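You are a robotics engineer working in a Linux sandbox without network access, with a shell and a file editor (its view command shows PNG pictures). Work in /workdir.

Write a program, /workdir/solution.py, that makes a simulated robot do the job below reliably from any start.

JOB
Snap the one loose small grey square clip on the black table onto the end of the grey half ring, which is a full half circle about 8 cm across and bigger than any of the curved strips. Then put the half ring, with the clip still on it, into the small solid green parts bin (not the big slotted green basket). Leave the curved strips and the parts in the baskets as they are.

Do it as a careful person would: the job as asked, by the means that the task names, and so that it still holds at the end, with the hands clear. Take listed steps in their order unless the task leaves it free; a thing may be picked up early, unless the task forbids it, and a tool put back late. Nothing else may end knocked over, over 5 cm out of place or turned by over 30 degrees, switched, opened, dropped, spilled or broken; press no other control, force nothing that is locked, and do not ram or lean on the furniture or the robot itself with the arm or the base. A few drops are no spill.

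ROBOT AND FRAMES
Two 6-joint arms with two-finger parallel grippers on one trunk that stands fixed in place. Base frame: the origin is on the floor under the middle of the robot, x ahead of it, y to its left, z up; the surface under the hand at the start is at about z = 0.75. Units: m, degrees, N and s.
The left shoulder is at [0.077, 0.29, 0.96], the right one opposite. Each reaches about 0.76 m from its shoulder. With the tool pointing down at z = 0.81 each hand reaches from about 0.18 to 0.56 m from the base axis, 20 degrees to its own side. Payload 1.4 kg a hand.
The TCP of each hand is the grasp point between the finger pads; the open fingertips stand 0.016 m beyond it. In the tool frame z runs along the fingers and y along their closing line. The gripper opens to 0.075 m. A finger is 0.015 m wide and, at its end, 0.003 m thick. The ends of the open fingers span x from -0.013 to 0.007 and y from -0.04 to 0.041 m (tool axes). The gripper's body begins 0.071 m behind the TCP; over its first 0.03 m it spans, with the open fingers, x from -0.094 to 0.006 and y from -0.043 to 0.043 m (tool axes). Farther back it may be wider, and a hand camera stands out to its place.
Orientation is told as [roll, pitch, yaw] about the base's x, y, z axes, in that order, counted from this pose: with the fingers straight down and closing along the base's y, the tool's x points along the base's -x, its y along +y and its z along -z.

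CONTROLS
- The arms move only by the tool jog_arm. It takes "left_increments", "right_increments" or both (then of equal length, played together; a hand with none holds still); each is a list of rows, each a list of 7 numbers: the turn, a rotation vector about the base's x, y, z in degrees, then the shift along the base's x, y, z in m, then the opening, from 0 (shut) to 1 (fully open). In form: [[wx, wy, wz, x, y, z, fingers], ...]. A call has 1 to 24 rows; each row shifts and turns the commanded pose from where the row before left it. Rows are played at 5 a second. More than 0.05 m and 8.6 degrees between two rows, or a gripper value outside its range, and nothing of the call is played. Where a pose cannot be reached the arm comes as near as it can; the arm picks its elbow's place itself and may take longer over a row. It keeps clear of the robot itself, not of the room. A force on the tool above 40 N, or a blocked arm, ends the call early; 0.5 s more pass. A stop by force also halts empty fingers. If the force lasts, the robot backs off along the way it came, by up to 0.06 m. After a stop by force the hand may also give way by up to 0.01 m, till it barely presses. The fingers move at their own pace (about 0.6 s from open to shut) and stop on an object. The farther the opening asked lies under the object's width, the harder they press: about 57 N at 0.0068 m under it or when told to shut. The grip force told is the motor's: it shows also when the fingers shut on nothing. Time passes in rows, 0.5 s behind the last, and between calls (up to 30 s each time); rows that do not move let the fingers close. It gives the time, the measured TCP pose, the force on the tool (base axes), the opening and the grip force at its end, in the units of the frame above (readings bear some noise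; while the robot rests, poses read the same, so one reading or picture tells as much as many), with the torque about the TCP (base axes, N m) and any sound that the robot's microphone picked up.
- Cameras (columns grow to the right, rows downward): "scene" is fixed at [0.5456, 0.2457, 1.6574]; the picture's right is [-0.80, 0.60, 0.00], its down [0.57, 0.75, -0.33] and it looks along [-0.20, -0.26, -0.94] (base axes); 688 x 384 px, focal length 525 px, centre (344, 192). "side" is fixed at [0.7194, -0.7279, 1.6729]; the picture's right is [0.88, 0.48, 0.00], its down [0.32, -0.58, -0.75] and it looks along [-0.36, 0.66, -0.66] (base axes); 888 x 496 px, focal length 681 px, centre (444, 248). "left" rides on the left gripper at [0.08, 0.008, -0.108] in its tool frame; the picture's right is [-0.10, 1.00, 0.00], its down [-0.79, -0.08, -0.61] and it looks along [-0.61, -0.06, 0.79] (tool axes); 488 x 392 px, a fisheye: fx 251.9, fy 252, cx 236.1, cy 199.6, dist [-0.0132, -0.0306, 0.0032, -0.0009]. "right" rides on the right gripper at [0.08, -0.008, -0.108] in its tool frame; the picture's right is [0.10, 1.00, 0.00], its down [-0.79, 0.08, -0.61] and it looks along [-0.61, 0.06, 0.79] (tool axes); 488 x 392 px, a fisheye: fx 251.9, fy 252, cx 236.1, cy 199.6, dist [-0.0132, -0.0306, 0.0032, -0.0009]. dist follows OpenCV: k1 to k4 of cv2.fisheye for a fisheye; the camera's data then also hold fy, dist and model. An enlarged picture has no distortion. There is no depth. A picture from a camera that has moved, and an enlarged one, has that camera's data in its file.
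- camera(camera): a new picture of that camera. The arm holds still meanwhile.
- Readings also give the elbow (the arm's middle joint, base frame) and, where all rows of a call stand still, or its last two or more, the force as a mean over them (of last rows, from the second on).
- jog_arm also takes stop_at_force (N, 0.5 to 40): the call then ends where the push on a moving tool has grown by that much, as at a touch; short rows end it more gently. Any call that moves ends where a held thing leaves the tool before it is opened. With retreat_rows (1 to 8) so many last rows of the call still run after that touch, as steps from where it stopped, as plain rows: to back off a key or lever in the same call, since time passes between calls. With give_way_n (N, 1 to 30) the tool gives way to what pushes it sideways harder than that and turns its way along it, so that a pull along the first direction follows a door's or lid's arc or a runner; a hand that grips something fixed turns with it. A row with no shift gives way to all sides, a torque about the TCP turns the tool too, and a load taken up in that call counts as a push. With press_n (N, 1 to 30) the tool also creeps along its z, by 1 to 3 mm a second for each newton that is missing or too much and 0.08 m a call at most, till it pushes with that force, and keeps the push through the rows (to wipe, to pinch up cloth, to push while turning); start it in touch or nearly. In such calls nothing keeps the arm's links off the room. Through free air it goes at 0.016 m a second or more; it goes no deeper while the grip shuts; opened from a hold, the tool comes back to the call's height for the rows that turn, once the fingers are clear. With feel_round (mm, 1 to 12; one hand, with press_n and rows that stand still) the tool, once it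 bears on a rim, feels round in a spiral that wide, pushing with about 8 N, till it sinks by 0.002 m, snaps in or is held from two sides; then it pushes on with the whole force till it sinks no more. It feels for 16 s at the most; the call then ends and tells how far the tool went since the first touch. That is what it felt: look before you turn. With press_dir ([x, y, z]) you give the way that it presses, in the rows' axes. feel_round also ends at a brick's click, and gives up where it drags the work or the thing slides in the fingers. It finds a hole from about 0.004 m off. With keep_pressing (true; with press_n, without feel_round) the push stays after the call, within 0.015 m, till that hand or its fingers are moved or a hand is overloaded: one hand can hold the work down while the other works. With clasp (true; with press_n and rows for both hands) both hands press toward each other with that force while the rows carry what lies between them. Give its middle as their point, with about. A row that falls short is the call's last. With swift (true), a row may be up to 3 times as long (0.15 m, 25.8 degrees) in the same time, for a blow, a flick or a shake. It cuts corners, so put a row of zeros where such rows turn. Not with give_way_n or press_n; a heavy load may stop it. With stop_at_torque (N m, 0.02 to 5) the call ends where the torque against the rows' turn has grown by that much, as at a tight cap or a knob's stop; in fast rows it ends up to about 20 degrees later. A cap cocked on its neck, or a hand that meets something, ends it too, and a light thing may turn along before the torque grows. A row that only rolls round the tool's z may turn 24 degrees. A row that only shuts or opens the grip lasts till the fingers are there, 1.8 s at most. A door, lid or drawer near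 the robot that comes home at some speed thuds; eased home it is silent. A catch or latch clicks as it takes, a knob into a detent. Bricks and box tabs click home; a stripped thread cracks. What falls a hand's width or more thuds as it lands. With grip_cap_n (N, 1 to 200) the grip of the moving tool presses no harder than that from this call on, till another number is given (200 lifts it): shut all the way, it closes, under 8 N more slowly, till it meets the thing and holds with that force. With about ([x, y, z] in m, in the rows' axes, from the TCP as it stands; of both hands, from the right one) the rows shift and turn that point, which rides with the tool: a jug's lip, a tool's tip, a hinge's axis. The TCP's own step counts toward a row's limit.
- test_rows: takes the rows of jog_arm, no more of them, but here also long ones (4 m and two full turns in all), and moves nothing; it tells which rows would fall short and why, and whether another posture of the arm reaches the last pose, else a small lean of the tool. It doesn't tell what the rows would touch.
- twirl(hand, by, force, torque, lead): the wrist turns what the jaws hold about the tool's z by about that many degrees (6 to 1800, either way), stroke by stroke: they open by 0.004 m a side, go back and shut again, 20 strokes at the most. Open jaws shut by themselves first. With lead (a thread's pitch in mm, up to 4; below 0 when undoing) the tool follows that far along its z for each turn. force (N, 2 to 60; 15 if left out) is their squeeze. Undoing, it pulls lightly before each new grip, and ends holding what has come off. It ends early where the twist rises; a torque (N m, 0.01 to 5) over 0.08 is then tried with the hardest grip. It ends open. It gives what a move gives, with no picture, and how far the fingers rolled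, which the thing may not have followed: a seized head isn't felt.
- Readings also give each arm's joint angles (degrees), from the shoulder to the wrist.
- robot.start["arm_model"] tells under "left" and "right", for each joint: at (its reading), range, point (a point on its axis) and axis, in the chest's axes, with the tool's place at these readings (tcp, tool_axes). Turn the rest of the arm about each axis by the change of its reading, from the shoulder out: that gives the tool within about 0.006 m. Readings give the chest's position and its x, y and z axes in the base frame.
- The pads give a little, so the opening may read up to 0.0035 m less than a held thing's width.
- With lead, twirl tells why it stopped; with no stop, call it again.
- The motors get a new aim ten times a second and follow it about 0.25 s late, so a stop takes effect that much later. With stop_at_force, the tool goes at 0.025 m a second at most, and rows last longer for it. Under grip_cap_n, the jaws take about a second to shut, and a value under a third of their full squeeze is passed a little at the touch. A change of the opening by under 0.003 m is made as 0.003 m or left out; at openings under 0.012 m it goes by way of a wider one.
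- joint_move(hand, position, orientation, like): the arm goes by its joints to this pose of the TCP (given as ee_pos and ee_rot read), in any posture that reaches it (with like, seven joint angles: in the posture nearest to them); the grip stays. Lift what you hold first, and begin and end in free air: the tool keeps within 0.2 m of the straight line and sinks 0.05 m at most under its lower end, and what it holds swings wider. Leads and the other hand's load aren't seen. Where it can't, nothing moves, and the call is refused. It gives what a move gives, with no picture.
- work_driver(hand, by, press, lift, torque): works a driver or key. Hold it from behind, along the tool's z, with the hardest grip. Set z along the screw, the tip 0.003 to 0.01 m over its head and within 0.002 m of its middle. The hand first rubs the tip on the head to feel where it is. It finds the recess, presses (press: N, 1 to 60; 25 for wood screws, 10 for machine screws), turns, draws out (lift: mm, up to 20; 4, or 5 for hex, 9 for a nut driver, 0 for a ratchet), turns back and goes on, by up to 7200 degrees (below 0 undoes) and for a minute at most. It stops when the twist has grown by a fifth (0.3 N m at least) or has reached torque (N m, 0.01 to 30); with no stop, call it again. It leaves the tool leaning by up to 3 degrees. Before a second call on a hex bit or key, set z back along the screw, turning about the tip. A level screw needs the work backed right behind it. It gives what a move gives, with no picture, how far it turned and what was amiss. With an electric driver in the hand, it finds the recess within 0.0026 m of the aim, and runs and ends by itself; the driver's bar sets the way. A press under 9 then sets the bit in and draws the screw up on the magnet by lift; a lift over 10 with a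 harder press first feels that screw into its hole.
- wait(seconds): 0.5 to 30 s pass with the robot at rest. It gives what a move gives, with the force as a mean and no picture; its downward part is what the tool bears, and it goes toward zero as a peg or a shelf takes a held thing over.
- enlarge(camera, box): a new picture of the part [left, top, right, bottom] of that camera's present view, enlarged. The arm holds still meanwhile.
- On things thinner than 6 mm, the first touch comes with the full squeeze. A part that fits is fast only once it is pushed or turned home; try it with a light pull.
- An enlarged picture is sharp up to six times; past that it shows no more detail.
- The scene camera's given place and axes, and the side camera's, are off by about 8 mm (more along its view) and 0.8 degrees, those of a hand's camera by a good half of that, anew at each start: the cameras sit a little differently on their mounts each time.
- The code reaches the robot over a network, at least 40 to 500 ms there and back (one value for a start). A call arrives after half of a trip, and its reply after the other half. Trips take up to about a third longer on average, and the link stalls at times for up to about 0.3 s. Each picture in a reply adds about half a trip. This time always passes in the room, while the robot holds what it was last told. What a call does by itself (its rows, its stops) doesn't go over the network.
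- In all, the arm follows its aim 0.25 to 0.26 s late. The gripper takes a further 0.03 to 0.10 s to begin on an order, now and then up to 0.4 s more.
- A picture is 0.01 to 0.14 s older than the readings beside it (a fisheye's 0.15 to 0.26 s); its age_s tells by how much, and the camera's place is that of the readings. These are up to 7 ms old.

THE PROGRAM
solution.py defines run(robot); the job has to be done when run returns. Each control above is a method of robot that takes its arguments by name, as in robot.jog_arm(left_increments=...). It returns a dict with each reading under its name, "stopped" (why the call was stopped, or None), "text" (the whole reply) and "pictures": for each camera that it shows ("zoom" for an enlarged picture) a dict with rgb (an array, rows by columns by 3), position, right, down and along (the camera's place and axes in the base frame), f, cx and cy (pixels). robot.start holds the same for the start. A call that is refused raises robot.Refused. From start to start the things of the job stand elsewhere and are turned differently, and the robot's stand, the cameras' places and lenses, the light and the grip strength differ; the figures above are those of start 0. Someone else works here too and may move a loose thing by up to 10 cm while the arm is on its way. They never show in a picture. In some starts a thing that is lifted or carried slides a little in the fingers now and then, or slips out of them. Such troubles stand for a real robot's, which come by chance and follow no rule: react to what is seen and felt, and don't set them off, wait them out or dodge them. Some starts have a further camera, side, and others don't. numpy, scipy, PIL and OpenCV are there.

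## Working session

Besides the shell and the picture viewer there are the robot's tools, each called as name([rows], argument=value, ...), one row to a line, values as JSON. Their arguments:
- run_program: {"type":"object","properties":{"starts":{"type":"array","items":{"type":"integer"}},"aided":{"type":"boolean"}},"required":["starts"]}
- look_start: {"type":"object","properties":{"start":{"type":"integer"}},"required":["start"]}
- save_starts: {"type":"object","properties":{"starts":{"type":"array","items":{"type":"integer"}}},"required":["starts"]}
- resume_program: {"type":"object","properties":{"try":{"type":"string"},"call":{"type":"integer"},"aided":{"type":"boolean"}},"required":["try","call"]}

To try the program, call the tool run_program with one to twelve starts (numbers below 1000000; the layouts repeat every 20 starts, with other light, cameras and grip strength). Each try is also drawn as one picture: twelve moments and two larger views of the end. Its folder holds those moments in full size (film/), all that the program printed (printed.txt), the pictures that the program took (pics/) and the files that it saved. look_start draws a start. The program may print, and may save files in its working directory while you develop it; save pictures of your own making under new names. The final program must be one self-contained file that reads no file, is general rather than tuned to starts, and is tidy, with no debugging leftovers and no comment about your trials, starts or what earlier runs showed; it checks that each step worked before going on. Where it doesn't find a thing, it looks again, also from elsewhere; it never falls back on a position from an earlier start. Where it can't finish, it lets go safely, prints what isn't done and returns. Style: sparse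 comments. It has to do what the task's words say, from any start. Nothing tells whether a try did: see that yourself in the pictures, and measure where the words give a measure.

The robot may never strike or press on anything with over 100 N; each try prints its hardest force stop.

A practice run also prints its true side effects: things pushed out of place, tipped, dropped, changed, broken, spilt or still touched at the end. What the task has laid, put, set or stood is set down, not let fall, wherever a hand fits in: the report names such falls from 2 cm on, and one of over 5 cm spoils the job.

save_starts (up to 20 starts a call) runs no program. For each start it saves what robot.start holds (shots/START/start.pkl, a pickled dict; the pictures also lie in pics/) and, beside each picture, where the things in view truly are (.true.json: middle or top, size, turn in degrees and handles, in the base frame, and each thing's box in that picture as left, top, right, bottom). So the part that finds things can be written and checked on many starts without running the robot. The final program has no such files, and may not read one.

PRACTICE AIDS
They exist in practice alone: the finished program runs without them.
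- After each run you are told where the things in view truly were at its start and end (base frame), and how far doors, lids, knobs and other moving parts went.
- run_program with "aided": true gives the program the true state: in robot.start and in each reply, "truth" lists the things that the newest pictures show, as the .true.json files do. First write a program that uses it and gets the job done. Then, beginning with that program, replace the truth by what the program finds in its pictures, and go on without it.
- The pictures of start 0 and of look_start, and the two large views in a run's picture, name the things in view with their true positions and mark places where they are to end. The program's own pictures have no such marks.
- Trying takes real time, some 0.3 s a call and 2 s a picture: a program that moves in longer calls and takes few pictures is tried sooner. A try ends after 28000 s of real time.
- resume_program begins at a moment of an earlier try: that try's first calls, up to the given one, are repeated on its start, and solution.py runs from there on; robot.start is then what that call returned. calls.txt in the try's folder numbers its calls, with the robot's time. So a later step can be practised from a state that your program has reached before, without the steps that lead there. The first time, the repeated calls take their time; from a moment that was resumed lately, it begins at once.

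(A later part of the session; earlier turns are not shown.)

```bash
cd /workdir; cat runs/058_start23/log.txt | cut -c1-220 | head -250
```

```text
[3 3] calibrate left 0.769 [-6.39 -1.46  0.76] mm [ 0.24 -1.04 -0.07] deg
[6 7] calibrate right 0.703 [-2.11 -3.11  0.96] mm [-0.2   0.18 -0.02] deg
[8 10] bin hint [] [array([0.5 , 0.15])]
[12 13] search bin 2 0.696 [516.99 144.6  748.15] mm [  1.09  -1.55 -13.01] deg
[12 13] posts 0 1.0 off 0.024
[18 25] calibrate right 0.633 [-0.32 -0.    0.18] mm [-0.32 -0.53 -0.65] deg
[21 27] mouth 0.277
[21 27] search clip 3 0.79 [ 385.53 -167.56  756.49] mm [ -4.98  -8.2  177.77] deg
[21 27] posts 33 0.094 off 0.041
[25 37] calibrate right 0.784 [ 0.03 -0.02 -0.27] mm [ 0.26 -0.1   0.06] deg
[28 40] clip on -0.338
[28 40] search ring 2 0.865 [382.82 -35.45 752.43] mm [-70.55 -72.88  66.65] deg
[28 40] posts 0 1.0 off 0.159
[34 47] clip on -0.38
[34 47] search ring 1 0.919 [375.01 -34.44 756.57] mm [-69.45 -72.49  66.59] deg
[34 47] posts 0 1.0 off 0.007
[40 60] sight ring 0.564 [-22.28   7.57  10.63] mm [-1.51  1.52  0.08] deg
[40 60] TROUBLE the ring is no longer where it was
[42 63] bin hint [array([0.5 , 0.15])] [array([0.45, 0.11])]
[49 72] search bin 2 0.656 [460.57 104.43 747.8 ] mm [  0.63  -1.45 -17.35] deg
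[49 72] posts 0 1.0 off 0.021
[52 76] clip on -0.425
[52 76] search ring 3 0.912 [368.17 -56.25 756.56] mm [-69.49 -70.04  71.22] deg
[52 76] posts 0 1.0 off 0.023
[56 86] sight ring 0.855 [-1.71 -2.3   0.57] mm [-1.52  0.26 -0.04] deg
[59 88] sight ring 0.804 [0.48 0.   0.97] mm [0.12 0.07 0.07] deg
[62 90] sight ring 0.787 [ 0.97  0.27 -0.18] mm [ 0.35  0.59 -0.1 ] deg
[65 93] touch 12.676 [10.6 10.8 10.9]
[66 93] sight ring 0.789 [-0.68  0.21  1.08] mm [ 0.09  0.06 -0.01] deg
[66 93] at [0.95 2.05 0.52] mm [ 0.38  0.76 -0.23] deg
[70 99] held ring 0.763 [2.15 1.21 2.54] mm [-0.45  3.09  0.69] deg opening 2.5
[71 99] bin hint [array([0.45, 0.11])] [array([0.45, 0.11])]
[78 112] mouth 0.403
[78 112] sight clip 0.791 [ 9.11 -3.56  1.32] mm [ 3.35 -0.16  0.05] deg
[83 116] mouth 0.536
[83 116] sight clip 0.883 [ 1.57 -0.31  0.49] mm [ 0.58 -0.06 -0.08] deg
[88 120] mouth 0.615
[88 120] sight clip 0.877 [ 0.84  0.37 -0.73] mm [ 0.21 -0.17  0.01] deg
[90 121] mouth 0.63
[90 121] sight clip 0.864 [-0.62  0.2   0.12] mm [-0.    0.03 -0.15] deg
[94 125] touch 10.928 [ 8.2 11.6 11.8 12. ]
[95 125] mouth 0.69
[95 125] sight clip 0.865 [ 1.38 -0.52 -0.57] mm [0.17 0.04 0.03] deg
[99 130] touch 8.0 [1.8 2.2 2.4]
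[100 130] mouth 0.661
[100 130] sight clip 0.862 [-0.72  0.57  0.11] mm [-0.14  0.04  0.  ] deg
[100 130] at [-0.77  0.7   0.47] mm [ 0.13  0.12 -0.14] deg
[104 135] held clip 0.727 [-0.7   0.01  0.62] mm [-0.24 -0.01  0.12] deg opening 13.4
[105 135] bin hint [array([0.45, 0.11])] [array([0.45, 0.11])]
[105 135] meeting 0.08
[109 145] TROUBLE injected: lose clip [ 0.34 -0.04  0.83]
[110 145] held ring 0.753 [-0.03  0.13 -0.18] mm [-0.78 -0.14  0.05] deg opening 2.2
[110 145] CLEAR ['left'] 3 hands 26@2 (35..26) table 36 bin 61 [array([0.26, 0.04, 0.84])] [array([ 0.27, -0.01,  0.83])]
[112 150] held clip 0.147 [-5.29 -4.36  6.46] mm [ -3.65 -11.48  -4.54] deg opening 0.0
[112 150] CLEAR ['left'] 7 hands 27@0 (27..78) table 49 bin 59 [array([ 0.26, -0.01,  0.83])] [array([0.27, 0.04, 0.9 ])]
[114 154] TROUBLE the clip slipped out of the fingers
[116 156] bin hint [array([0.45, 0.11])] [array([0.45, 0.11])]
[122 164] mouth 0.202
[122 164] search clip 3 0.721 [340.14 -44.75 758.56] mm [175.18   4.56  36.06] deg
[122 164] posts 0 1.0 off 0.017
[125 170] held ring 0.787 [-0.02  0.3   0.02] mm [-0.07  0.01 -0.26] deg opening 2.2
[129 175] held ring 0.762 [-0.1   0.05 -0.08] mm [-0.18 -0.13  0.05] deg opening 2.2
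[135 181] touch 12.0 [ 9.5 12.1 12.2 12.4]
[138 185] bin hint [array([0.45, 0.11])] [array([0.45, 0.11])]
[143 192] clip on -0.405
[143 192] search ring 2 0.864 [353.22 128.55 763.32] mm [-38.88 101.28 -97.62] deg
[143 192] posts 0 1.0 off 0.033
[148 203] sight ring 0.869 [ 13.78 -10.08  -4.05] mm [-0.65  0.08 -0.37] deg
[153 207] sight ring 0.793 [ 1.12 -0.94  0.2 ] mm [-0.45  0.2   0.05] deg
[158 211] sight ring 0.79 [0.09 0.55 2.95] mm [ 0.17  0.15 -0.13] deg
[160 212] sight ring 0.805 [ 0.35  0.66 -0.09] mm [-0.19  0.16  0.08] deg
[164 216] touch 13.046 [10.5 12.1 12.1 12.3]
[165 216] sight ring 0.791 [-0.06  0.41 -0.56] mm [-0.01 -0.73 -0.24] deg
[169 220] touch 8.0 [0.4 0.7 0.6]
[170 220] sight ring 0.774 [ 0.12 -1.28  0.66] mm [0.36 0.44 0.24] deg
[170 220] at [1.13 0.11 0.43] mm [ 0.26  0.08 -0.08] deg
[174 226] held ring 0.863 [ 0.77  0.66 -3.66] mm [-24.81  -4.69  -7.99] deg opening 1.7
[175 226] bin hint [array([0.45, 0.11])] [array([0.45, 0.11])]
[176 226] held ring 0.75 [-0.01 -0.09 -0.01] mm [0.04 0.01 0.13] deg opening 1.7
[181 234] held ring 0.727 [-0.11  1.87  0.17] mm [ 0.13 -0.33 -0.13] deg opening 2.0
[186 240] touch 12.0 [3.6 3.9 3.8]
[189 243] bin hint [array([0.45, 0.11])] [array([0.45, 0.11])]
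[195 252] clip on -0.418
[195 252] search ring 1 0.903 [366.6  101.93 762.52] mm [-37.48 102.63 -98.51] deg
[195 252] posts 0 1.0 off 0.018
[199 262] sight ring 0.853 [ 12.45 -10.13  -4.56] mm [-0.33 -0.11 -0.42] deg
[203 265] sight ring 0.808 [ 0.61 -0.87  0.17] mm [-0.24 -0.12 -0.09] deg
[208 269] sight ring 0.819 [0.5  2.04 2.03] mm [-0.26 -0.13 -0.32] deg
[210 270] sight ring 0.807 [-0.16 -0.38  0.16] mm [ 0.07  0.01 -0.02] deg
[214 274] touch 11.38 [ 9.1 11.1 11.2 11.3]
[215 274] sight ring 0.648 [ 1.65  1.79 -0.8 ] mm [-0.33  1.06  0.17] deg
[219 278] touch 8.0 [0.5 0.8 0.9]
[220 278] sight ring 0.661 [-0.01 -0.47 -0.52] mm [ 0.09 -0.13  0.  ] deg
[224 282] touch 8.0 [0.4 1.  1.1]
[225 282] sight ring 0.703 [-0.68 -1.01 -0.24] mm [ 0.19 -0.44  0.15] deg
[225 282] at [-1.56  0.73 -1.18] mm [-0.2   0.5   0.35] deg
[229 288] held ring 0.871 [ 0.5  -0.05 -3.43] mm [-24.82  -4.9   -7.57] deg opening 1.7
[230 288] bin hint [array([0.45, 0.11])] [array([0.45, 0.11])]
[231 288] held ring 0.871 [ 0.49  0.03 -3.47] mm [-24.79  -4.88  -7.4 ] deg opening 1.7
[237 301] held ring 0.864 [ 1.31  3.52 -5.03] mm [-24.81  -4.77  -8.3 ] deg opening 1.7
[243 308] touch 12.0 [3.7 4.4 5.2 5.2]
[244 310] CLEAR ['right'] 4 hands 213@0 (213..213) table 56 bin 13 [array([0.34, 0.11, 0.81])] [array([0.34, 0.11, 0.88])]
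[246 312] bin hint [array([0.45, 0.11])] [array([0.48, 0.08])]
[253 321] search bin 2 0.71 [503.32  86.21 751.33] mm [  0.23  -2.52 -32.57] deg
[253 321] posts 0 1.0 off 0.018
[258 330] clip on -0.274
[258 330] search ring 1 0.876 [254.7   78.8  757.42] mm [-83.25 -34.35  29.64] deg
[258 330] posts 0 1.0 off 0.026
[262 339] sight ring 0.884 [-9.26 -5.9  -0.46] mm [0.35 0.19 0.8 ] deg
[267 344] sight ring 0.809 [-0.43 -0.58 -1.15] mm [0.17 0.46 0.01] deg
[272 347] sight ring 0.814 [-0.37  0.05 -0.14] mm [-0.04 -0.1   0.16] deg
[275 350] touch 11.28 [10.5 11.  11.4]
[276 350] sight ring 0.795 [-0.27  0.45 -0.39] mm [ 0.11  0.09 -0.  ] deg
[276 350] at [-1.45  0.04 -0.43] mm [ 0.04 -0.06  0.34] deg
[280 356] held ring 0.687 [ 0.24 -0.33  1.49] mm [-0.49 -0.21  1.12] deg opening 2.2
[281 356] bin hint [array([0.48, 0.08])] [array([0.5 , 0.09])]
[288 376] TEXT left hand out of reach, approached as far as the arm can: row 4 (row 4: the arm would meet the robot's body; short by 0.005 m and 0.0 degrees)
[289 377] TEXT left hand out of reach, approached as far as the arm can: row 1 (row 1: the arm would meet the robot's body; short by 0.008 m and 1.0 degrees)
[290 377] mouth -0.027
[290 377] sight clip 0.527 [ -3.49  21.88 -13.94] mm [ 14.43 -12.94  -0.18] deg
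[294 380] mouth -0.122
[294 380] sight clip 0.524 [-1.8   3.82  8.81] mm [ -10.12    1.06 -176.27] deg
[295 380] bin hint [array([0.5 , 0.09])] [array([0.5 , 0.09])]
[301 391] mouth 0.441
[301 391] sight clip 0.724 [-1.19  1.95 -0.43] mm [13.94 16.59 -2.21] deg
[305 395] mouth 0.557
[305 395] sight clip 0.792 [-0.64  0.01  0.14] mm [ 0.94 -0.29  0.38] deg
[310 399] mouth 0.568
[310 399] sight clip 0.831 [ 0.77 -0.49 -0.31] mm [0.34 0.08 0.15] deg
[319 407] touch 12.574 [ 1.3  1.4  2.7  5.1  6.5 10.3 12.5 12.9 13. ]
[320 407] mouth 0.442
[320 407] sight clip 0.83 [ 0.2  -0.27  1.73] mm [-0.18 -0.08  0.06] deg
[324 412] touch 8.0 [1.1 1.1 1.4]
[325 412] mouth 0.546
[325 412] sight clip 0.788 [-0.    0.13 -0.51] mm [0.52 0.1  0.06] deg
[325 412] at [1.58 0.46 0.91] mm [-0.87  1.18 -0.07] deg
[329 417] held clip 0.65 [1.26 0.04 0.61] mm [-0.26  1.05  0.45] deg opening 13.4
[330 417] bin hint [array([0.5 , 0.09])] [array([0.5 , 0.09])]
[331 417] held clip 0.648 [-0.08 -0.04  0.2 ] mm [-0.01  0.08 -0.05] deg opening 13.4
[336 428] held clip 0.667 [-0.08 -0.02  0.13] mm [ 0.21 -0.03  0.16] deg opening 13.4
[344 436] touch 12.0 [10.3 13.1 15.5 18.6 20.3 20.3 20.5]
[347 440] bin hint [array([0.5 , 0.09])] [array([0.5 , 0.09])]
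[353 448] mouth 0.451
[353 448] search clip 4 0.79 [330.     0.16 757.76] mm [164.78  69.46  -0.83] deg
[353 448] posts 0 1.0 off 0.001
[356 457] mouth 0.401
[356 457] sight clip 0.821 [-1.39 -2.51 -4.12] mm [1.21 0.5  0.4 ] deg
[361 461] mouth 0.418
[361 461] sight clip 0.829 [ 0.71 -0.55 -0.26] mm [-0.34 -0.14 -0.21] deg
[365 464] mouth 0.387
[365 464] sight clip 0.846 [ 0.8  -0.25  0.69] mm [-0.15  0.23 -0.16] deg
[368 467] touch 11.898 [12.7 12.8 13. ]
[369 467] mouth 0.395
[369 467] sight clip 0.864 [-0.38  0.1   0.75] mm [-0.17 -0.05  0.06] deg
[369 467] at [-0.03 -0.21 -0.38] mm [-0.05  0.09  0.06] deg
[373 473] held clip 0.815 [ 0.19  0.03 -0.34] mm [0.38 0.12 0.15] deg opening 13.4
[374 473] bin hint [array([0.5 , 0.09])] [array([0.5 , 0.09])]
[374 473] meeting 0.08
[380 487] held ring 0.771 [-0.38  1.2  -0.45] mm [-1.5  -0.69 -0.46] deg opening 2.2
[385 491] held clip 0.769 [-0.03 -0.02  0.24] mm [ 0.67 -0.85  0.24] deg opening 13.4
[386 491] held ring 0.754 [-0.05  0.12  0.02] mm [-0.1  -0.04  0.07] deg opening 2.0
[388 491] pair [0.69 0.83 0.57 0.77] X [38.36 -1.49 17.58] mm [ 1.47 -0.67 -2.47] deg 
[388 491] pair [0.69 0.82 0.56 0.77] X [38.37 -1.51 17.56] mm [ 1.48 -0.65 -2.48] deg 
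[388 491] pair [0.69 0.85 0.49 0.77] X [38.38 -1.59 17.41] mm [ 0.55 -0.06 -2.85] deg 
[394 498] pair [0.7  0.74 0.56 0.7 ] X [21.57 -1.8  -9.02] mm [0.2  2.85 0.04] deg 
[398 500] pair [0.72 0.78 0.46 0.81] X [13.2   0.83 -7.94] mm [-0.39  1.13 -0.42] deg 
[401 503] pair [0.72 0.81 0.53 0.79] X [11.16  0.21 -1.97] mm [ 0.08  0.86 -0.3 ] deg 
[404 506] pair [0.74 0.82 0.49 0.78] X [ 8.83 -0.56 -2.66] mm [-0.16  0.88 -0.29] deg 
[407 509] pair [0.68 0.73 0.44 0.82] X [ 2.84 -0.33  0.31] mm [-0.56  0.79 -0.67] deg 
[407 509] attempt 2.844 -0.329 0.308 error [0.17 0.06 0.35] aside -0.5
[410 510] pair [0.71 0.77 0.43 0.84] X [-3.08 -0.26  0.96] mm [-1.31  0.74 -0.68] deg 
[410 510] slide 6.0 1.5 push 2.077
[411 514] TEXT heard: snap
[411 514] press 16 True
[413 518] CLEAR ['left'] 7 hands 2@0 (2..27) table 62 bin 40 [array([0.34, 0.04, 0.83])] [array([0.32, 0.1 , 0.88])]
[415 520] held ring 0.777 [-0.27  0.81 -0.19] mm [-0.91 -0.36 -0.16] deg opening 2.0
[415 520] placing 12.327 [523.31  85.62 794.83] mm [ -3.08 -30.79  97.03] deg
[422 534] held ring 0.666 [-0.05  0.14 -0.02] mm [-0.27 -0.15  0.03] deg opening 2.0
[423 534] sight bin 0.505 [-7.04 16.46 14.64] mm [ 1.53 -2.71 -1.61] deg
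[424 534] held ring 0.66 [0.   0.04 0.  ] mm [-0.03  0.01  0.  ] deg opening 2.0
[424 534] placing 10.64 [529.75 103.3  794.51] mm [ -4.68 -31.52 106.73] deg
[426 541] held ring 0.683 [-0.01  0.03  0.  ] mm [-0.06 -0.02  0.04] deg opening 2.0
[427 541] sight bin 0.575 [-0.11  7.64  2.91] mm [-0.14  0.45  0.37] deg
[428 541] held ring 0.673 [-0.    0.02 -0.03] mm [-0.04 -0.04 -0.07] deg opening 2.0
[428 541] placing 12.737 [534.29 113.59 797.97] mm [ -5.69 -37.29 105.81] deg
[431 547] held ring 0.69 [ 0.02 -0.01 -0.04] mm [ 0.04  0.04 -0.08] deg opening 2.0
[432 547] sight bin 0.603 [-11.62   2.4   -3.4 ] mm [ 1.89  5.42 -0.23] deg
[436 553] sight bin 0.552 [ 1.53 -6.33 -2.02] mm [-0.6   0.39 -0.19] deg
[436 553] over [ 0.77 -0.25  0.12] [-3.2  11.39 91.  ]
[440 556] sight bin 0.564 [ 0.63 -1.03 -0.92] mm [0.07 0.29 0.16] deg
[440 556] over [-0.09  0.4  -0.12] [-2.74  5.18 88.08]
[440 556] CLEAR ['right'] 3 hands 154@0 (154..159) table 55 bin -28 [array([0.52, 0.11, 0.9 ])] [array([0.52, 0.11, 0.85])]
[443 558] sight bin 0.304 [  0.36  -6.22 -10.56] mm [-3.12 -0.37 -0.14] deg
[443 558] TROUBLE the bin is no longer where it was
[445 563] TEXT right hand out of reach, approached as far as the arm can: row 14 (row 14: the arm can't take that pose from this posture; short by 0.004 m and 4.0 degrees)
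[449 565] search bin 3 0.687 [509.51 110.71 766.47] mm [  3.46  -2.52 -34.31] deg
[449 565] posts 0 1.0 off 0.019
[450 565] held ring 0.762 [-0.1   0.15 -0.1 ] mm [-0.2  -0.19 -0.17] deg opening 2.0
[450 565] placing 12.769 [544.49 117.34 797.87] mm [ -5.54 -37.26 105.75] deg
[454 575] held ring 0.656 [0.01 0.13 0.03] mm [-0.05  0.06  0.03] deg opening 2.0
[455 575] sight bin 0.569 [-18.46 -12.18   9.31] mm [0.3  4.46 0.3 ] deg
[460 582] sight bin 0.513 [ 3.11 -1.94  4.41] mm [-2.32 -1.79  0.56] deg
[460 582] over [ 1.08 -2.4   1.66] [-3.33  3.13 83.3 ]
[465 585] sight bin 0.478 [-0.18  0.28  0.74] mm [-0.78 -0.96  0.38] deg
[465 585] over [-0.84 -0.45  0.72] [ 0.09 -1.65 77.5 ]
[469 588] sight bin 0.502 [ 0.82 -0.03 -0.24] mm [-0.98 -0.09 -0.4 ] deg
[469 588] over [ 0.51 -0.76 -0.22] [-1.54 -0.61 86.92]
[469 588] CLEAR ['right'] 3 hands 151@0 (151..156) table 59 bin -28 [array([0.52, 0.11, 0.9 ])] [array([0.52, 0.11, 0.85])]
[473 591] sight bin 0.482 [-0.14 -7.94 -6.44] mm [-3.74  0.57 -0.16] deg
[473 591] over [ 3.34 -1.83 -0.2 ] [-1.08  2.85 47.88]
[475 592] sight bin 0.425 [ 0.03  2.26 -5.38] mm [ 0.95  0.08 -0.47] deg
[475 592] over [-0.8   0.02 -0.52] [-1.43 -3.49 45.01]
[476 592] held ring 0.569 [-0.04  0.09 -0.1 ] mm [-0.24 -0.15 -0.08] deg opening 2.0
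[476 592] CLEAR ['right'] 3 hands 161@0 (161..167) table 9 bin -42 [array([0.52, 0.11, 0.84])] [array([0.52, 0.11, 0.8 ])]
[479 597] CLEAR ['right'] 9 hands 149@8 (164..149) table 39 bin -34 [array([0.52, 0.11, 0.8 ])] [array([0.52, 0.11, 0.9 ])]
[480 600] out [ 2.13 -5.34 93.83]
[486 606] clip on 0.515
[486 606] search ring 2 0.705 [495.5  152.03 778.79] mm [-82.97   3.76  -2.07] deg
[486 606] posts 0 1.0 off 0.03
[490 611] search bin 3 0.679 [509.75 110.39 764.17] mm [  3.94  -1.58 -34.21] deg
[490 611] posts 0 1.0 off 0.02
[490 611] in bin [-32.31  35.05   1.15] mm [-85.22 -20.    27.13] deg [ 1.89 25.62 -2.04]
```

```bash
cd /workdir; cat dev/p5_job.py
```

```text
# ---------------------------------------------------------------- the things

class Thing:
    """Something to be found within an area; where is its pose on the table, if that is known."""

    area = np.array([[0.24, -0.37], [0.62, 0.37]])

    def __init__(self, cell):
        self.cell, self.where, self.last, self.seeker, self.posts = cell, None, None, None, None

    def middle(self, T):
        return apply(T, self.shape.P.mean(0))[:2]

    def forget(self, arm, T):
        """It has to be looked for again, first by this arm and near this pose."""
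        self.where, self.last, self.seeker = None, T, arm

    def room(self, P):
        """How far points keep from the tall things that were seen beside it."""
        apart = np.linalg.norm(P[:, None, :2] - self.posts[:, :2], axis=2) - 0.012
        return np.maximum(apart, P[:, 2:] - self.posts[:, 2]).min(initial=1)

    def view(self, arm, guesses, reach):
        return arm.look(np.vstack([apply(T, self.shape.P) for T in guesses]), reach)

    def fit(self, view, guesses, reach, degrees, covered, tries):
        return locate(view, self.shape, guesses, reach, degrees, 0.6 * reach, covered, tries)

    def sight(self, arm, reach, degrees, tries):
        """Look at it again where it is thought to be; tells if it is still about there."""
        before, guesses = self.where, [inv(arm.pose) @ self.where]
        score, T = self.fit(self.view(arm, guesses, reach), guesses, reach, degrees, arm.covers, tries)
        dbg('sight', self.name, score, dbg_gap(self.where, arm.pose @ T))  # dbg
        self.where = arm.pose @ T
        moved = gap(before, self.where)
        if score < self.sure * (1 if reach > 0.01 else 0.75) or norm(moved[:3]) > 0.015 + 1.2 * reach:
            self.forget(arm, before)
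            raise Trouble(f'the {self.name} is no longer where it was')
        return norm(moved[3:]) < 0.4


class Bin(Thing):
    name, shape, spot, likely, sure, level = 'bin', BIN, staticmethod(spot_bin), 0.45, 0.43, 0
    up, area = EZ, np.array([[0.24, -0.42], [0.68, 0.42]])

    def fit(self, view, guesses, reach, degrees, covered, tries):
        """Its long edges match also when it is shifted along them or turned round, so those are tried as well."""
        def rated(T, reach):
            score, T = locate(view, BIN, [T], reach, degrees, 0.7 * reach, covered, tries)
            return score * bin_filled(view, T, covered), T

        if reach < 0.02:
            return rated(guesses[0], reach)
        found = best([rated(guesses[0] @ frame(turn(EZ, a), EY * y), reach)
                      for y in (0, -0.05, 0.05) for a in (0, 180)])
        return best([found] + [rated(found[1] @ frame(turn(EZ, a)), 0.02) for a in (0, 180)])

    def examine(self, arm, guesses):
        return self.fit(self.view(arm, guesses, 0.035), guesses, 0.035, 8, arm.covers, 100)

    def distance(self, P):
        """How far points are from the bin's block; below 0 inside."""
        return (np.abs(apply(inv(self.where), P)) - [0.054, 0.084, 0.075]).max(-1)


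class Part(Thing):
    """grasps gives its poses in the tool frame; the first ones, as many as handy tells, suit the joining."""

    @property
    def arm(self):
        return next((arm for arm in self.cell.arms.values() if arm.part is self), None)

    @property
    def face(self):
        """1 if the side that is called up is the one toward the hand, else -1."""
        return int(np.sign((-self.arm.holds if self.arm else self.where)[2, :3] @ self.up))

    def slid(self, T):
        """Poses to which it may have slid between the pads."""
        return [about_tips(turn(EY, a)) @ T for a in range(-30, 31, 3)]

    def inspect(self):
        """See how it sits in the fingers now; tells if it is there."""
        arm = self.arm
        view = self.view(arm, [arm.holds], 0.01)
        guesses = [arm.holds] + shortlist(view, self.shape, self.slid(arm.holds), 0.008, arm.covers)
        score, T = locate(view, self.shape, guesses, 0.003, 3, 0.002, arm.covers, 12)
        dbg('held', self.name, score, dbg_gap(arm.holds, T), 'opening', arm.opening / MM)  # dbg
        there = score > 0.42 and np.linalg.norm(apply(T, self.shape.P) - EZ * FINGERTIP, axis=1).min() < 0.012
        if there:
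            arm.holds = T
        return there

    def well_held(self):
        tips = shift(EZ * FINGERTIP)
        miss = gap(inv(self.grasps(self.face)[0]) @ tips, inv(self.arm.holds) @ tips)
        return norm(miss[:2]) < self.leeway[0] and miss[2] > -self.leeway[1] and norm(miss[3:]) < 0.3


class Clip(Part):
    name, shape, spot, likely, sure, level = 'clip', CLIP, staticmethod(spot_clip), 0.35, 0.52, 0.0022
    up, opening, widths, leeway, handy = EZ, 0.03, (0.0105, 0.0165), (0.006, 0.0035), 1

    def grasps(self, face):
        """Face down, the ring will curl toward the clip's hand, which therefore leans back from the mouth."""
        flat = [frame(turn(EZ, a) @ np.diag([1, -face, -face]), [1.5 * MM, 0, FINGERTIP - 2.2 * MM]) for a in (0, 90)]
        leaning = frame(turn(EY, -25), [-8 * MM, 0, FINGERTIP]) @ shift([8 * MM, 0, -2.2 * MM])
        return flat if face > 0 else [leaning] + flat

    def fit(self, view, *arguments):
        """Its two ends have one outline, so the shades have to tell which is the mouth."""
        score, T = super().fit(view, *arguments)
        other = T @ frame(turn(EZ, 180))
        dbg('mouth', contrast(view, T[:3, 3], (CLIP, T), (CLIP, other)))  # dbg
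        return score, other if contrast(view, T[:3, 3], (CLIP, T), (CLIP, other)) < -0.08 else T

    def examine(self, arm, guesses):
        view = self.view(arm, guesses, 0.018)
        turned = [guesses[0] @ frame(turn(EZ, a) @ turn(EX, b)) for a in range(0, 180, 15) for b in (0, 180)]
        T = locate(view, CLIP, turned, 0.008, 7, 0.015, arm.covers, 6)[1]
        return self.fit(view, [T, T @ frame(turn(EX, 180))], 0.012, 3, arm.covers, 18)


class Ring(Part):
    name, spot, likely, level = 'ring', staticmethod(spot_ring), 0.5, HALF_WIDTH
    up, opening, widths, leeway, handy = -EY, 0.02, (0.00015, 0.006), (0.01, 0.004), 2

    @property
    def shape(self):
        return JOINED if self.cell.snapped else RING

    @property
    def sure(self):
        return 0.45 if self.cell.snapped else 0.58

    def grasps(self, face):
        places = zip(*ring_line(STRAIGHT + RADIUS * np.radians([65, 59, 100, 135, 30])))
        return [mirrored(inv(frame(axes(t, -n, EY), c - EY * (FINGERTIP - HALF_WIDTH))), face) for c, t, n in places]

    def slid(self, T):
        return [S @ about_centre(turn(EY, a)) for S in super().slid(T) for a in range(-24, 25, 4)]

    def fit(self, view, guesses, reach, degrees, covered, tries):
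        """The arc also matches when it is turned about its centre or turned over, so those are tried as well."""
        score, T = super().fit(view, guesses, reach, degrees, covered, tries)
        if reach < 0.01:
            return score, T
        others = [shortlist(view, self.shape, [T @ about_centre(turn(EY, a) @ over) for a in range(-90, 91, 3)],
                            0.004, covered)[0] for over in (np.eye(3), turn(turn(EY, 80) @ EZ, 180))]
        return locate(view, self.shape, [T] + others, 0.005, 5, 0.006, covered, 36)

    def examine(self, arm, guesses):
        view = self.view(arm, guesses, 0.025)
        T = locate(view, self.shape, guesses, 0.015, 10, 0.02, arm.covers, 120)[1]
        score, T = self.fit(view, [T], 0.012, 6, arm.covers, 36)
        dbg('clip on', contrast(view, (T @ SEATED)[:3, 3], (JOINED, T), (RING, T)))  # dbg
        if self.cell.snapped and contrast(view, (T @ SEATED)[:3, 3], (JOINED, T), (RING, T)) < 0.25:
            score = 0
        return score, T


def about_tips(R):
    return shift(EZ * FINGERTIP) @ frame(R) @ shift(-EZ * FINGERTIP)


def about_centre(R):
    return shift([STRAIGHT, 0, -RADIUS]) @ frame(R) @ shift([-STRAIGHT, 0, RADIUS])


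# ---------------------------------------------------------------- the job

FLOOR = 7 * MM
STAND_EDGE = 0.175
SPOTS = np.array([(x, y) for x in (0.42, 0.3, 0.54) for y in (0, -0.17, 0.17, -0.34, 0.34)])


class Job:
    def __init__(self, robot):
        self.cell = cell = Cell(robot)
        self.arms = cell.arms
        self.clip, self.ring, self.bin = Clip(cell), Ring(cell), Bin(cell)
        self.bin_hint, self.done = [], False
        DBG['job'] = self  # dbg

    def make_room(self, arm, spot):
        """Move the other arm aside, unless it is far enough from a spot already."""
        other = self.arms[-arm.side]
        y = np.clip(other.side * spot[1] + 0.26, 0.12, 0.45)
        if other.side * other.pose[1, 3] < y - 0.03 or other.pose[0, 3] > 0.4:
            other.travel(frame(DOWN, [0.29, other.side * y, CLEAR + 0.035]))

    def watch(self, arm, spot):
        """A wide view of the table round a spot, in the base frame."""
        self.make_room(arm, spot)
        if not arm.part:
            arm.grip = 1.0
        arm.travel(arm.leaned(frame(DOWN, [np.clip(spot[0] - 0.02, 0.27, 0.5), spot[1], TABLE + 0.17])))
        arm.calibrate()
        around = [(spot[0] + x, spot[1] + y, TABLE) for x in (-0.13, 0.15) for y in (-0.13, 0.13)]
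        view = arm.look(apply(inv(arm.pose), around))
        view.T = arm.pose @ view.T
        return view

    def nearer(self, spot):
        return max(self.arms.values(), key=lambda arm: arm.side * (spot[1] + 0.01) - 0.12 * bool(arm.part))

    def hints(self, thing):
        """Spots where the scene camera shows something like it, the likeliest first."""
        scene = View(self.cell.call('camera', camera='scene')['pictures']['scene'])
        spots = [thing.middle(guesses[0]) for _, guesses in thing.spot(scene, thing.area.mean(0), 420)]
        return [spot for spot in spots if (np.clip(spot, *thing.area) == spot).all()]

    def bin_moved(self):
        """Tells if the scene camera shows the bin elsewhere than the time before."""
        before, self.bin_hint = self.bin_hint, self.hints(self.bin)[:1]
        dbg('bin hint', before, self.bin_hint)  # dbg
        return any(norm(a - b) > 0.02 for a, b in zip(before, self.bin_hint))

    def places(self, thing):
        """Where to look, and with which arm: at the last place, where the scene camera hints, then all over."""
        last = [] if thing.last is None else [thing.middle(thing.last)]
        for spot in last:
            yield np.clip(spot, *thing.area), thing.seeker
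        hints = self.hints(thing)
        first = (last + hints + [SPOTS[0]])[0]
        for spot in hints[:2] + sorted(SPOTS, key=lambda spot: norm(spot - first)):
            yield spot, self.nearer(spot)

    def scan(self, thing, arm, spot):
        """Look for a thing round a spot; tells if it was found."""
        view, thing.where = self.watch(arm, spot), None
        dbg_save(view.rgb, 'wide')  # dbg
        candidates = [guesses for likeness, guesses in thing.spot(view, spot, 190) if likeness > thing.likely]
        if thing.last is not None and thing.last[2, 3] < TABLE + 0.03 and norm(thing.middle(thing.last) - spot) < 0.1:
            candidates.append([thing.last])
        for guesses in candidates:
            middle = thing.middle(guesses[0])
            if norm(middle - np.clip(middle, *thing.area)) > 0.05:
                continue
            score, T = thing.examine(arm, [inv(arm.pose) @ guess for guess in guesses])
            T = arm.pose @ T
            dbg('search', thing.name, len(candidates), score, dbg_pose(T))  # dbg
            if score > thing.sure + 0.05 and abs(T[2, 3] - TABLE) < 0.045 and abs(T[2, :3] @ thing.up) > 0.8:
                eye, level = view.T[:3, 3], TABLE + thing.level
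                T[:3, 3] = eye + (T[:3, 3] - eye) * (level - eye[2]) / (T[2, 3] - eye[2])
                thing.where, thing.posts = T, spot_posts(view, thing.middle(T))
                dbg('posts', len(thing.posts), thing.room(T[None, :3, 3]), 'off', norm(thing.middle(T) - spot))  # dbg
                return True
        return False

    def search(self, thing):
        """Find a thing and tell by which arm. What shows at the picture's edge gets a second look from above it."""
        for spot, arm in self.places(thing):
            if self.scan(thing, arm, spot):
                found = np.clip(thing.middle(thing.where), *thing.area)
                if norm(found - spot) < 0.07:
                    return arm
                if self.scan(thing, self.nearer(found), found):
                    return self.nearer(found)
        raise Lost(f'the {thing.name} cannot be found')

    def choose_grasp(self, part, wanted):
        """The arm, the grasp and whether it is a handy one by the wanted arm; any other serves to move the part."""
        grasps = part.grasps(part.face)
        options = [(wanted, grasp, True, least) for least in (7, 0) for grasp in grasps[:part.handy]]
        options += [(arm, about_tips(turn(EY, lean) @ turn(EZ, spin)) @ grasp, False, 6)
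                    for lean in (0, 15, -15, 30, -30) for arm in (wanted, self.arms[-wanted.side])
                    for grasp in grasps for spin in (0, 180)]
        for edge, (arm, grasp, handy, least) in itertools.product((STAND_EDGE, 0), options):
            hand = part.where @ inv(grasp)
            P = apply(hand, hand_points(part.opening))
            free = min(self.bin.distance(P).min(), part.room(P), P[:, 0].min() - edge)
            if free > 0.005 and arm.margin(hand, 0, 0.04) > least:
                return arm, grasp, handy
        raise Lost(f'the {part.name} lies out of reach')

    def pick(self, part, arm, grasp):
        if arm.part:
            return self.lay_down(arm.part, arm)
        self.make_room(arm, part.middle(part.where))
        arm.grip = part.opening / WIDEST
        arm.travel(shift(EZ * 0.04) @ part.where @ inv(grasp))
        arm.calibrate()
        if not part.sight(arm, 0.025, 8, 80):
            return None
        for height in (0.02, 0.012, 0.012, 0.012):
            arm.settle(shift(EZ * height) @ part.where @ inv(grasp))
            if not part.sight(arm, 0.005, 3, 18):
                return None
            miss = arm.miss(part.where @ inv(grasp))
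            if height < 0.015 and norm(miss[:2]) < 1.5 * MM:
                break
        arm.touch_down(-miss[2], 0.008)
        for _ in range(3):
            part.sight(arm, 0.005, 3, 18)
            miss = arm.miss(part.where @ inv(grasp))
            if norm(miss[:2]) < 3.5 * MM:
                break
            arm.jog([*miss[:2], 0.015], pace=0.008)
            arm.touch_down(0.008, 0.008)
        dbg('at', dbg_gap(grasp, inv(arm.pose) @ part.where))  # dbg
        part.forget(arm, part.where)
        arm.set_grip(part.widths[1])
        arm.set_grip(0)
        if not part.widths[0] < arm.opening < part.widths[1]:
            raise Trouble(f'the fingers missed the {part.name}')
        arm.part, arm.holds = part, grasp
        arm.jog(EZ * 0.03, pace=0.01)
        part.inspect()

    def lay_down(self, part, wanted):
        """Put a part on a free spot, turned so that the wanted arm gets a handy grasp on it."""
        arm, (grasp, flat) = part.arm, part.grasps(part.face)[:2]
        taken = [thing.middle(thing.where) for thing in (self.clip, self.ring, self.bin) if thing.where is not None]
        spots = [(0.33, 0), (0.31, 0.08 * wanted.side), (0.31, -0.08 * wanted.side)]
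        spot = max(spots, key=lambda spot: min([0.1] + [norm(p - spot) for p in taken]))
        self.make_room(arm, spot)
        part.inspect()
        poses = [frame(turn(EZ, yaw) @ DOWN, [*spot, TABLE + FINGERTIP]) @ flat for yaw in range(0, 360, 15)]
        where = max(poses, key=lambda T: min(arm.margin(T @ inv(arm.holds)), wanted.margin(T @ inv(grasp))))
        arm.travel(shift(EZ * 0.03) @ where @ inv(arm.holds))
        part.inspect()
        arm.settle(shift(EZ * 0.022) @ where @ inv(arm.holds), 2 * MM, 2)
        arm.touch_down(0.012, 0.025)
        arm.let_go(part.opening)
        part.seeker = wanted
        arm.rise()

    def take_both(self):
        """One step toward having each part in its hand; tells if they are."""
        parts = self.ring, self.clip
        for part in parts[::-1]:
            if not part.arm and part.where is None:
                self.search(part)
        side = self.ring.face * self.clip.face
        wanted = {self.ring: self.arms[side], self.clip: self.arms[-side]}
        for part in parts:
            if part.arm and not (part.arm is wanted[part] and part.well_held()):
                return self.lay_down(part, wanted[part])
        plans = [(part, *self.choose_grasp(part, wanted[part])) for part in parts if not part.arm]
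        if not plans:
            return True
        return self.pick(*min(plans, key=lambda plan: plan[3])[:3])

    def meeting_place(self, ring_arm, clip_arm):
        """The clip's pose for the joining: where both cameras see its mouth, low but clear of the bin."""
        lean = turn(EZ, 0 if self.clip.face > 0 else -15) @ turn(EX, 55)
        for height in (0.08, 0.1, 0.12, 0.14):
            hand = mirrored(frame(lean @ DOWN, [0.34, -0.04, TABLE + height]), ring_arm.side)
            place = hand @ self.clip.grasps(self.clip.face)[0]
            P = np.vstack([arm.extent(place @ inv(arm.holds)) for arm in (ring_arm, clip_arm)])
            if self.bin.distance(P).min() > 0.025:
                break
        dbg('meeting', height)  # dbg
        return place

    def join(self):
        ring_arm, clip_arm = self.ring.arm, self.clip.arm
        side, pair = ring_arm.side, Pair(ring_arm, clip_arm)
        place = self.meeting_place(ring_arm, clip_arm)
        self.make_room(clip_arm, place[:2, 3] - (0, 0.12 * side))
        clip_arm.travel(place @ inv(clip_arm.holds))
        ring_arm.swing(shift([0, 0.04 * side, 0.02]) @ pair.hand_for(shift([0.04, 0, 0])))
        dbg_state(self, pair)  # dbg
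        try:
            pair.line_up()
            dbg_state(self, pair)  # dbg
            pair.enter()
            dbg_state(self, pair)  # dbg
            pair.snap()
        except Trouble:
            if not self.cell.snapped:
                pair.part()
                raise
        if not ring_arm.part:
            ring_arm.back_off()
            clip_arm.jog(-EZ * 0.025, pace=0.005)
        clip_arm.let_go(self.clip.opening)
        clip_arm.back_off()

    def placing(self, arm):
        """The hand's pose in the bin's frame that sets the ring on its floor, well clear of the walls."""
        B, level = self.bin.where, DOWN @ self.ring.grasps(self.ring.face)[0][:3, :3] @ arm.holds[:3, :3].T
        heading = turn(EZ, np.degrees(np.arctan2(B[1, 0], B[0, 0])))
        upright = frame(heading, [*B[:2, 3], TABLE])
        hand, options = hand_points(0.012), []
        points = np.vstack([apply(arm.holds, JOINED.P[::4]), hand])
        for yaw, lean in itertools.product(range(0, 360, 10), range(0, 46, 5)):
            R = heading.T @ arm.outward(B[:3, 3], lean) @ turn(EZ, yaw) @ level
            P = points @ R.T
            z = FLOOR - P[:, 2].min()
            inside = P[P[:, 2] + z < 0.08, :2]
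            room = ([0.047, 0.073] - np.ptp(inside, axis=0) / 2).min()
            xy = (0, -0.004) - (inside.min(0) + inside.max(0)) / 2
            T = frame(R, [*xy, z])
            tight = 0.02 - min(self.bin.room(apply(upright @ T, hand)), 0.02)
            fall = apply(T @ arm.holds, JOINED.P.mean(0))[2]
            options.append((min(room, 0.012) + 0.1 * room - 0.5 * fall - 0.1 * MM * lean - 0.4 * tight, room, T))
        for _, room, T in top(options, len(options)):
            if room > 0.002 and arm.margin(B @ T, 0, 0.1) > 11:
                dbg('placing', room / MM, dbg_pose(upright @ T @ frame(DOWN)))  # dbg
                return T
        return None

    def deliver(self, wanted):
        ring, bin_, arm = self.ring, self.bin, self.ring.arm
        ring.inspect()
        planned, inside = arm.holds, self.placing(arm)
        if inside is None:
            if arm is wanted and ring.well_held():
                raise Lost('the bin stands out of reach')
            return self.lay_down(ring, wanted)
        self.make_room(arm, bin_.where[:2, 3])
        arm.travel(shift(EZ * 0.1) @ bin_.where @ inside)
        ring.inspect()
        if not bin_.sight(arm, 0.03, 8, 100) or norm(gap(planned, arm.holds)[3:]) > 0.1:
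            return None
        if arm.margin(bin_.where @ inside, 0, 0.09) < 5:
            return None
        for height in (0.088, 0.088, 0.088, 0.04, 0.04):
            miss = arm.miss(bin_.where @ inside)
            if norm(miss[:2]) > 2.5 * MM or norm(miss[3:]) > 0.05 or -miss[2] > height + 0.01:
                arm.settle(shift(EZ * height) @ bin_.where @ inside, 2 * MM)
                bin_.sight(arm, 0.008, 3, 30)
                dbg('over', gap(bin_.where @ inside, arm.pose)[3:] * 57.3, apply(inv(bin_.where), arm.pose[:3, 3]) / MM - inside[:3, 3] / MM)  # dbg
        ring.inspect()
        lowest = apply(inside @ arm.holds, JOINED.P)[:, 2].min()
        arm.settle(bin_.where @ shift(EZ * max(FLOOR - lowest, 0)) @ inside, 2 * MM, 2)
        arm.let_go(0.012)
        arm.jog(EZ * 0.1, pace=0.012)
        dbg('out', apply(inv(bin_.where), arm.pose[:3, 3]) / MM - inside[:3, 3] / MM)  # dbg

    def recover(self, anew):
        """Get the hands up and empty ones open; to begin anew, also put everything down."""
        for arm in self.arms.values():
            if not arm.part and arm.opening < 0.011:
                arm.set_grip(0.012)
            arm.rise()
        if anew:
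            self.put_down()
            for thing in (self.clip, self.ring, self.bin):
                thing.where = None

    def advance(self):
        ring, bin_ = self.ring, self.bin
        if self.cell.snapped and not ring.arm and ring.where is None:
            arm = self.search(ring)
            if bin_.where is not None:
                bin_.forget(arm, bin_.where)
        if not self.cell.snapped and self.bin_moved():
            bin_.where = bin_.last = None
        if bin_.where is None:
            self.search(bin_)
        wanted = self.arms[1 if bin_.where[1, 3] > 0 else -1]
        if not self.cell.snapped:
            if self.take_both():
                self.join()
        elif ring.arm:
            self.deliver(wanted)
        elif bin_.distance(apply(ring.where, RING.P.mean(0))) < 0:
            dbg('in bin', dbg_pose(inv(bin_.where) @ ring.where), apply(inv(bin_.where) @ ring.where, RING.P.mean(0)) / MM)  # dbg
            self.done = True
        else:
            self.pick(ring, *self.choose_grasp(ring, wanted)[:2])

    def put_down(self):
        for arm in self.arms.values():
            if arm.part:
                with contextlib.suppress(Trouble):
                    self.lay_down(arm.part, arm)

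    def finish(self):
        self.put_down()
        for arm in self.arms.values():
            with contextlib.suppress(Trouble):
                arm.travel(frame(DOWN, [0.3, 0.25 * arm.side, TABLE + 0.2]))


def run(robot):
    job = Job(robot)
    for arm in job.arms.values():
        arm.calibrate()
    work(job)  # dbg


def work(job):  # dbg
    patience, upset = 18, None
    for _ in range(60):
        try:
            if upset:
                job.recover(isinstance(upset, Lost))
            upset = None
            job.advance()
            dbg_state(job)  # dbg
        except Trouble as trouble:
            dbg('TROUBLE', trouble)  # dbg
            patience, upset = patience - (6 if isinstance(trouble, Lost) else 1), trouble
            print(f'{"Trying again" if patience > 0 else "Giving up"}: {trouble}.')
        if job.done or patience <= 0:
            break
    job.finish()
    if job.done:
        print('Done: the half ring lies in the bin with the clip on its end.')
    elif job.cell.snapped:
        print('Not done: the clip is snapped on, but the half ring was not seen to lie in the bin with it.')
    else:
        print('Not done: the clip is not on the half ring, and the ring is not in the bin.')
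```

```bash
cd /workdir; cat runs/058_start27/log.txt | cut -c1-200 | tail -60; cat runs/058_start27/printed.txt | tail; cat runs/058_start23/printed.txt | tail
```

```text
[199 297] posts 214 0.119 off 0.004
[204 305] mouth 0.207
[204 305] search clip 2 0.771 [321.55   7.4  753.99] mm [ -2.56 -14.6  149.77] deg
[204 305] posts 0 1.0 off 0.01
[213 325] clip on 0.074
[213 325] search ring 1 0.24 [ 603.74 -163.46  703.23] mm [  33.9  -108.56  107.53] deg
[219 335] clip on 0.225
[219 335] search ring 2 0.242 [ 610.28 -162.03  737.11] mm [-14.94 148.84 -78.98] deg
[220 335] clip on 0.025
[220 335] search ring 2 0.288 [557.76 181.56 710.64] mm [   9.74 -103.15  -82.56] deg
[228 348] clip on 0.143
[228 348] search ring 1 0.248 [584.33  78.9  735.32] mm [ -17.4  -102.31 -122.61] deg
[237 360] clip on 0.028
[237 360] search ring 1 0.577 [ 601.99 -165.84  685.98] mm [ 24.35 -85.    97.77] deg
[243 368] clip on 0.021
[243 368] search ring 1 0.316 [585.82 123.26 734.51] mm [  22.97 -102.01  134.23] deg
[248 375] clip on -0.011
[248 375] search ring 2 0.231 [ 565.75 -128.45  733.67] mm [113.22 -69.43 -62.7 ] deg
[249 375] clip on 0.232
[249 375] search ring 2 0.286 [551.36 175.62 700.78] mm [ 27.94 -77.91 -69.31] deg
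[255 388] clip on -0.003
[255 388] search ring 1 0.222 [ 600.29 -163.87  724.13] mm [  25.9  -117.24  111.71] deg
[261 398] clip on -0.002
[261 398] search ring 2 0.287 [535.91  35.91 776.09] mm [-103.68  -76.15   70.39] deg
[262 398] clip on 0.226
[262 398] search ring 2 0.317 [538.27 158.67 774.08] mm [119.09 -14.74 -22.95] deg
[276 421] clip on 0.06
[276 421] search ring 2 0.293 [574.73 387.35 722.23] mm [   3.24 -119.11 -122.64] deg
[286 440] TROUBLE the ring cannot be found
[287 440] bin hint [array([0.55, 0.21])] [array([0.55, 0.21])]
[291 444] search bin 2 0.758 [531.8  224.87 747.88] mm [ 1.77  1.76 56.7 ] deg
[291 444] posts 208 0.124 off 0.002
[296 452] mouth 0.229
[296 452] search clip 2 0.747 [321.56   6.95 754.54] mm [ -0.22 -13.5  150.21] deg
[296 452] posts 0 1.0 off 0.01
[305 471] clip on -0.003
[305 471] search ring 1 0.217 [ 617.65 -162.74  693.78] mm [  25.31 -115.89  113.52] deg
[311 481] clip on 0.482
[311 481] search ring 2 0.182 [ 611.32 -169.5   732.29] mm [   9.92 -117.52  131.37] deg
[312 481] clip on 0.013
[312 481] search ring 2 0.631 [551.73  19.37 730.08] mm [-19.67 -25.7   94.36] deg
[321 494] clip on 0.204
[321 494] search ring 1 0.527 [572.6   84.74 706.4 ] mm [-29.78 -88.42 -95.17] deg
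[329 505] clip on -0.003
[329 505] search ring 1 0.193 [ 613.52 -168.27  718.36] mm [  14.29 -121.91  120.51] deg
[333 511] clip on 0.015
[333 511] search ring 1 0.263 [588.39 126.96 749.31] mm [  -5.62  106.49 -138.18] deg
[339 520] clip on 0.411
[339 520] search ring 2 0.183 [ 633.24 -183.34  715.37] mm [-14.46 126.41 -91.93] deg
[340 520] clip on 0.039
[340 520] search ring 2 0.241 [577.95  65.73 727.15] mm [ -24.74 -102.48 -114.35] deg
[345 531] clip on -0.014
[345 531] search ring 1 0.245 [ 590.61 -117.35  688.83] mm [ 91.51 -88.31 -55.44] deg
[350 540] clip on 0.009
[350 540] search ring 2 0.278 [580.01  19.51 682.99] mm [ -55.08 -104.96   42.64] deg
[351 540] clip on 0.371
[351 540] search ring 2 0.317 [589.63 185.2  800.73] mm [-39.79  84.47 -44.19] deg
[365 563] clip on 0.056
[365 563] search ring 2 0.292 [575.92 388.84 709.91] mm [  -7.19 -115.28 -116.1 ] deg
[373 580] TROUBLE the ring cannot be found
FAULT ('ring', 'line_up')
Trying again: the ring slipped out of the fingers.
Trying again: the ring cannot be found.
Trying again: the ring cannot be found.
Giving up: the ring cannot be found.
Not done: the clip is not on the half ring, and the ring is not in the bin.
FAULT ('clip', 'line_up')
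Trying again: the ring is no longer where it was.
Trying again: the clip slipped out of the fingers.
Trying again: the bin is no longer where it was.
Done: the half ring lies in the bin with the clip on its end.
```

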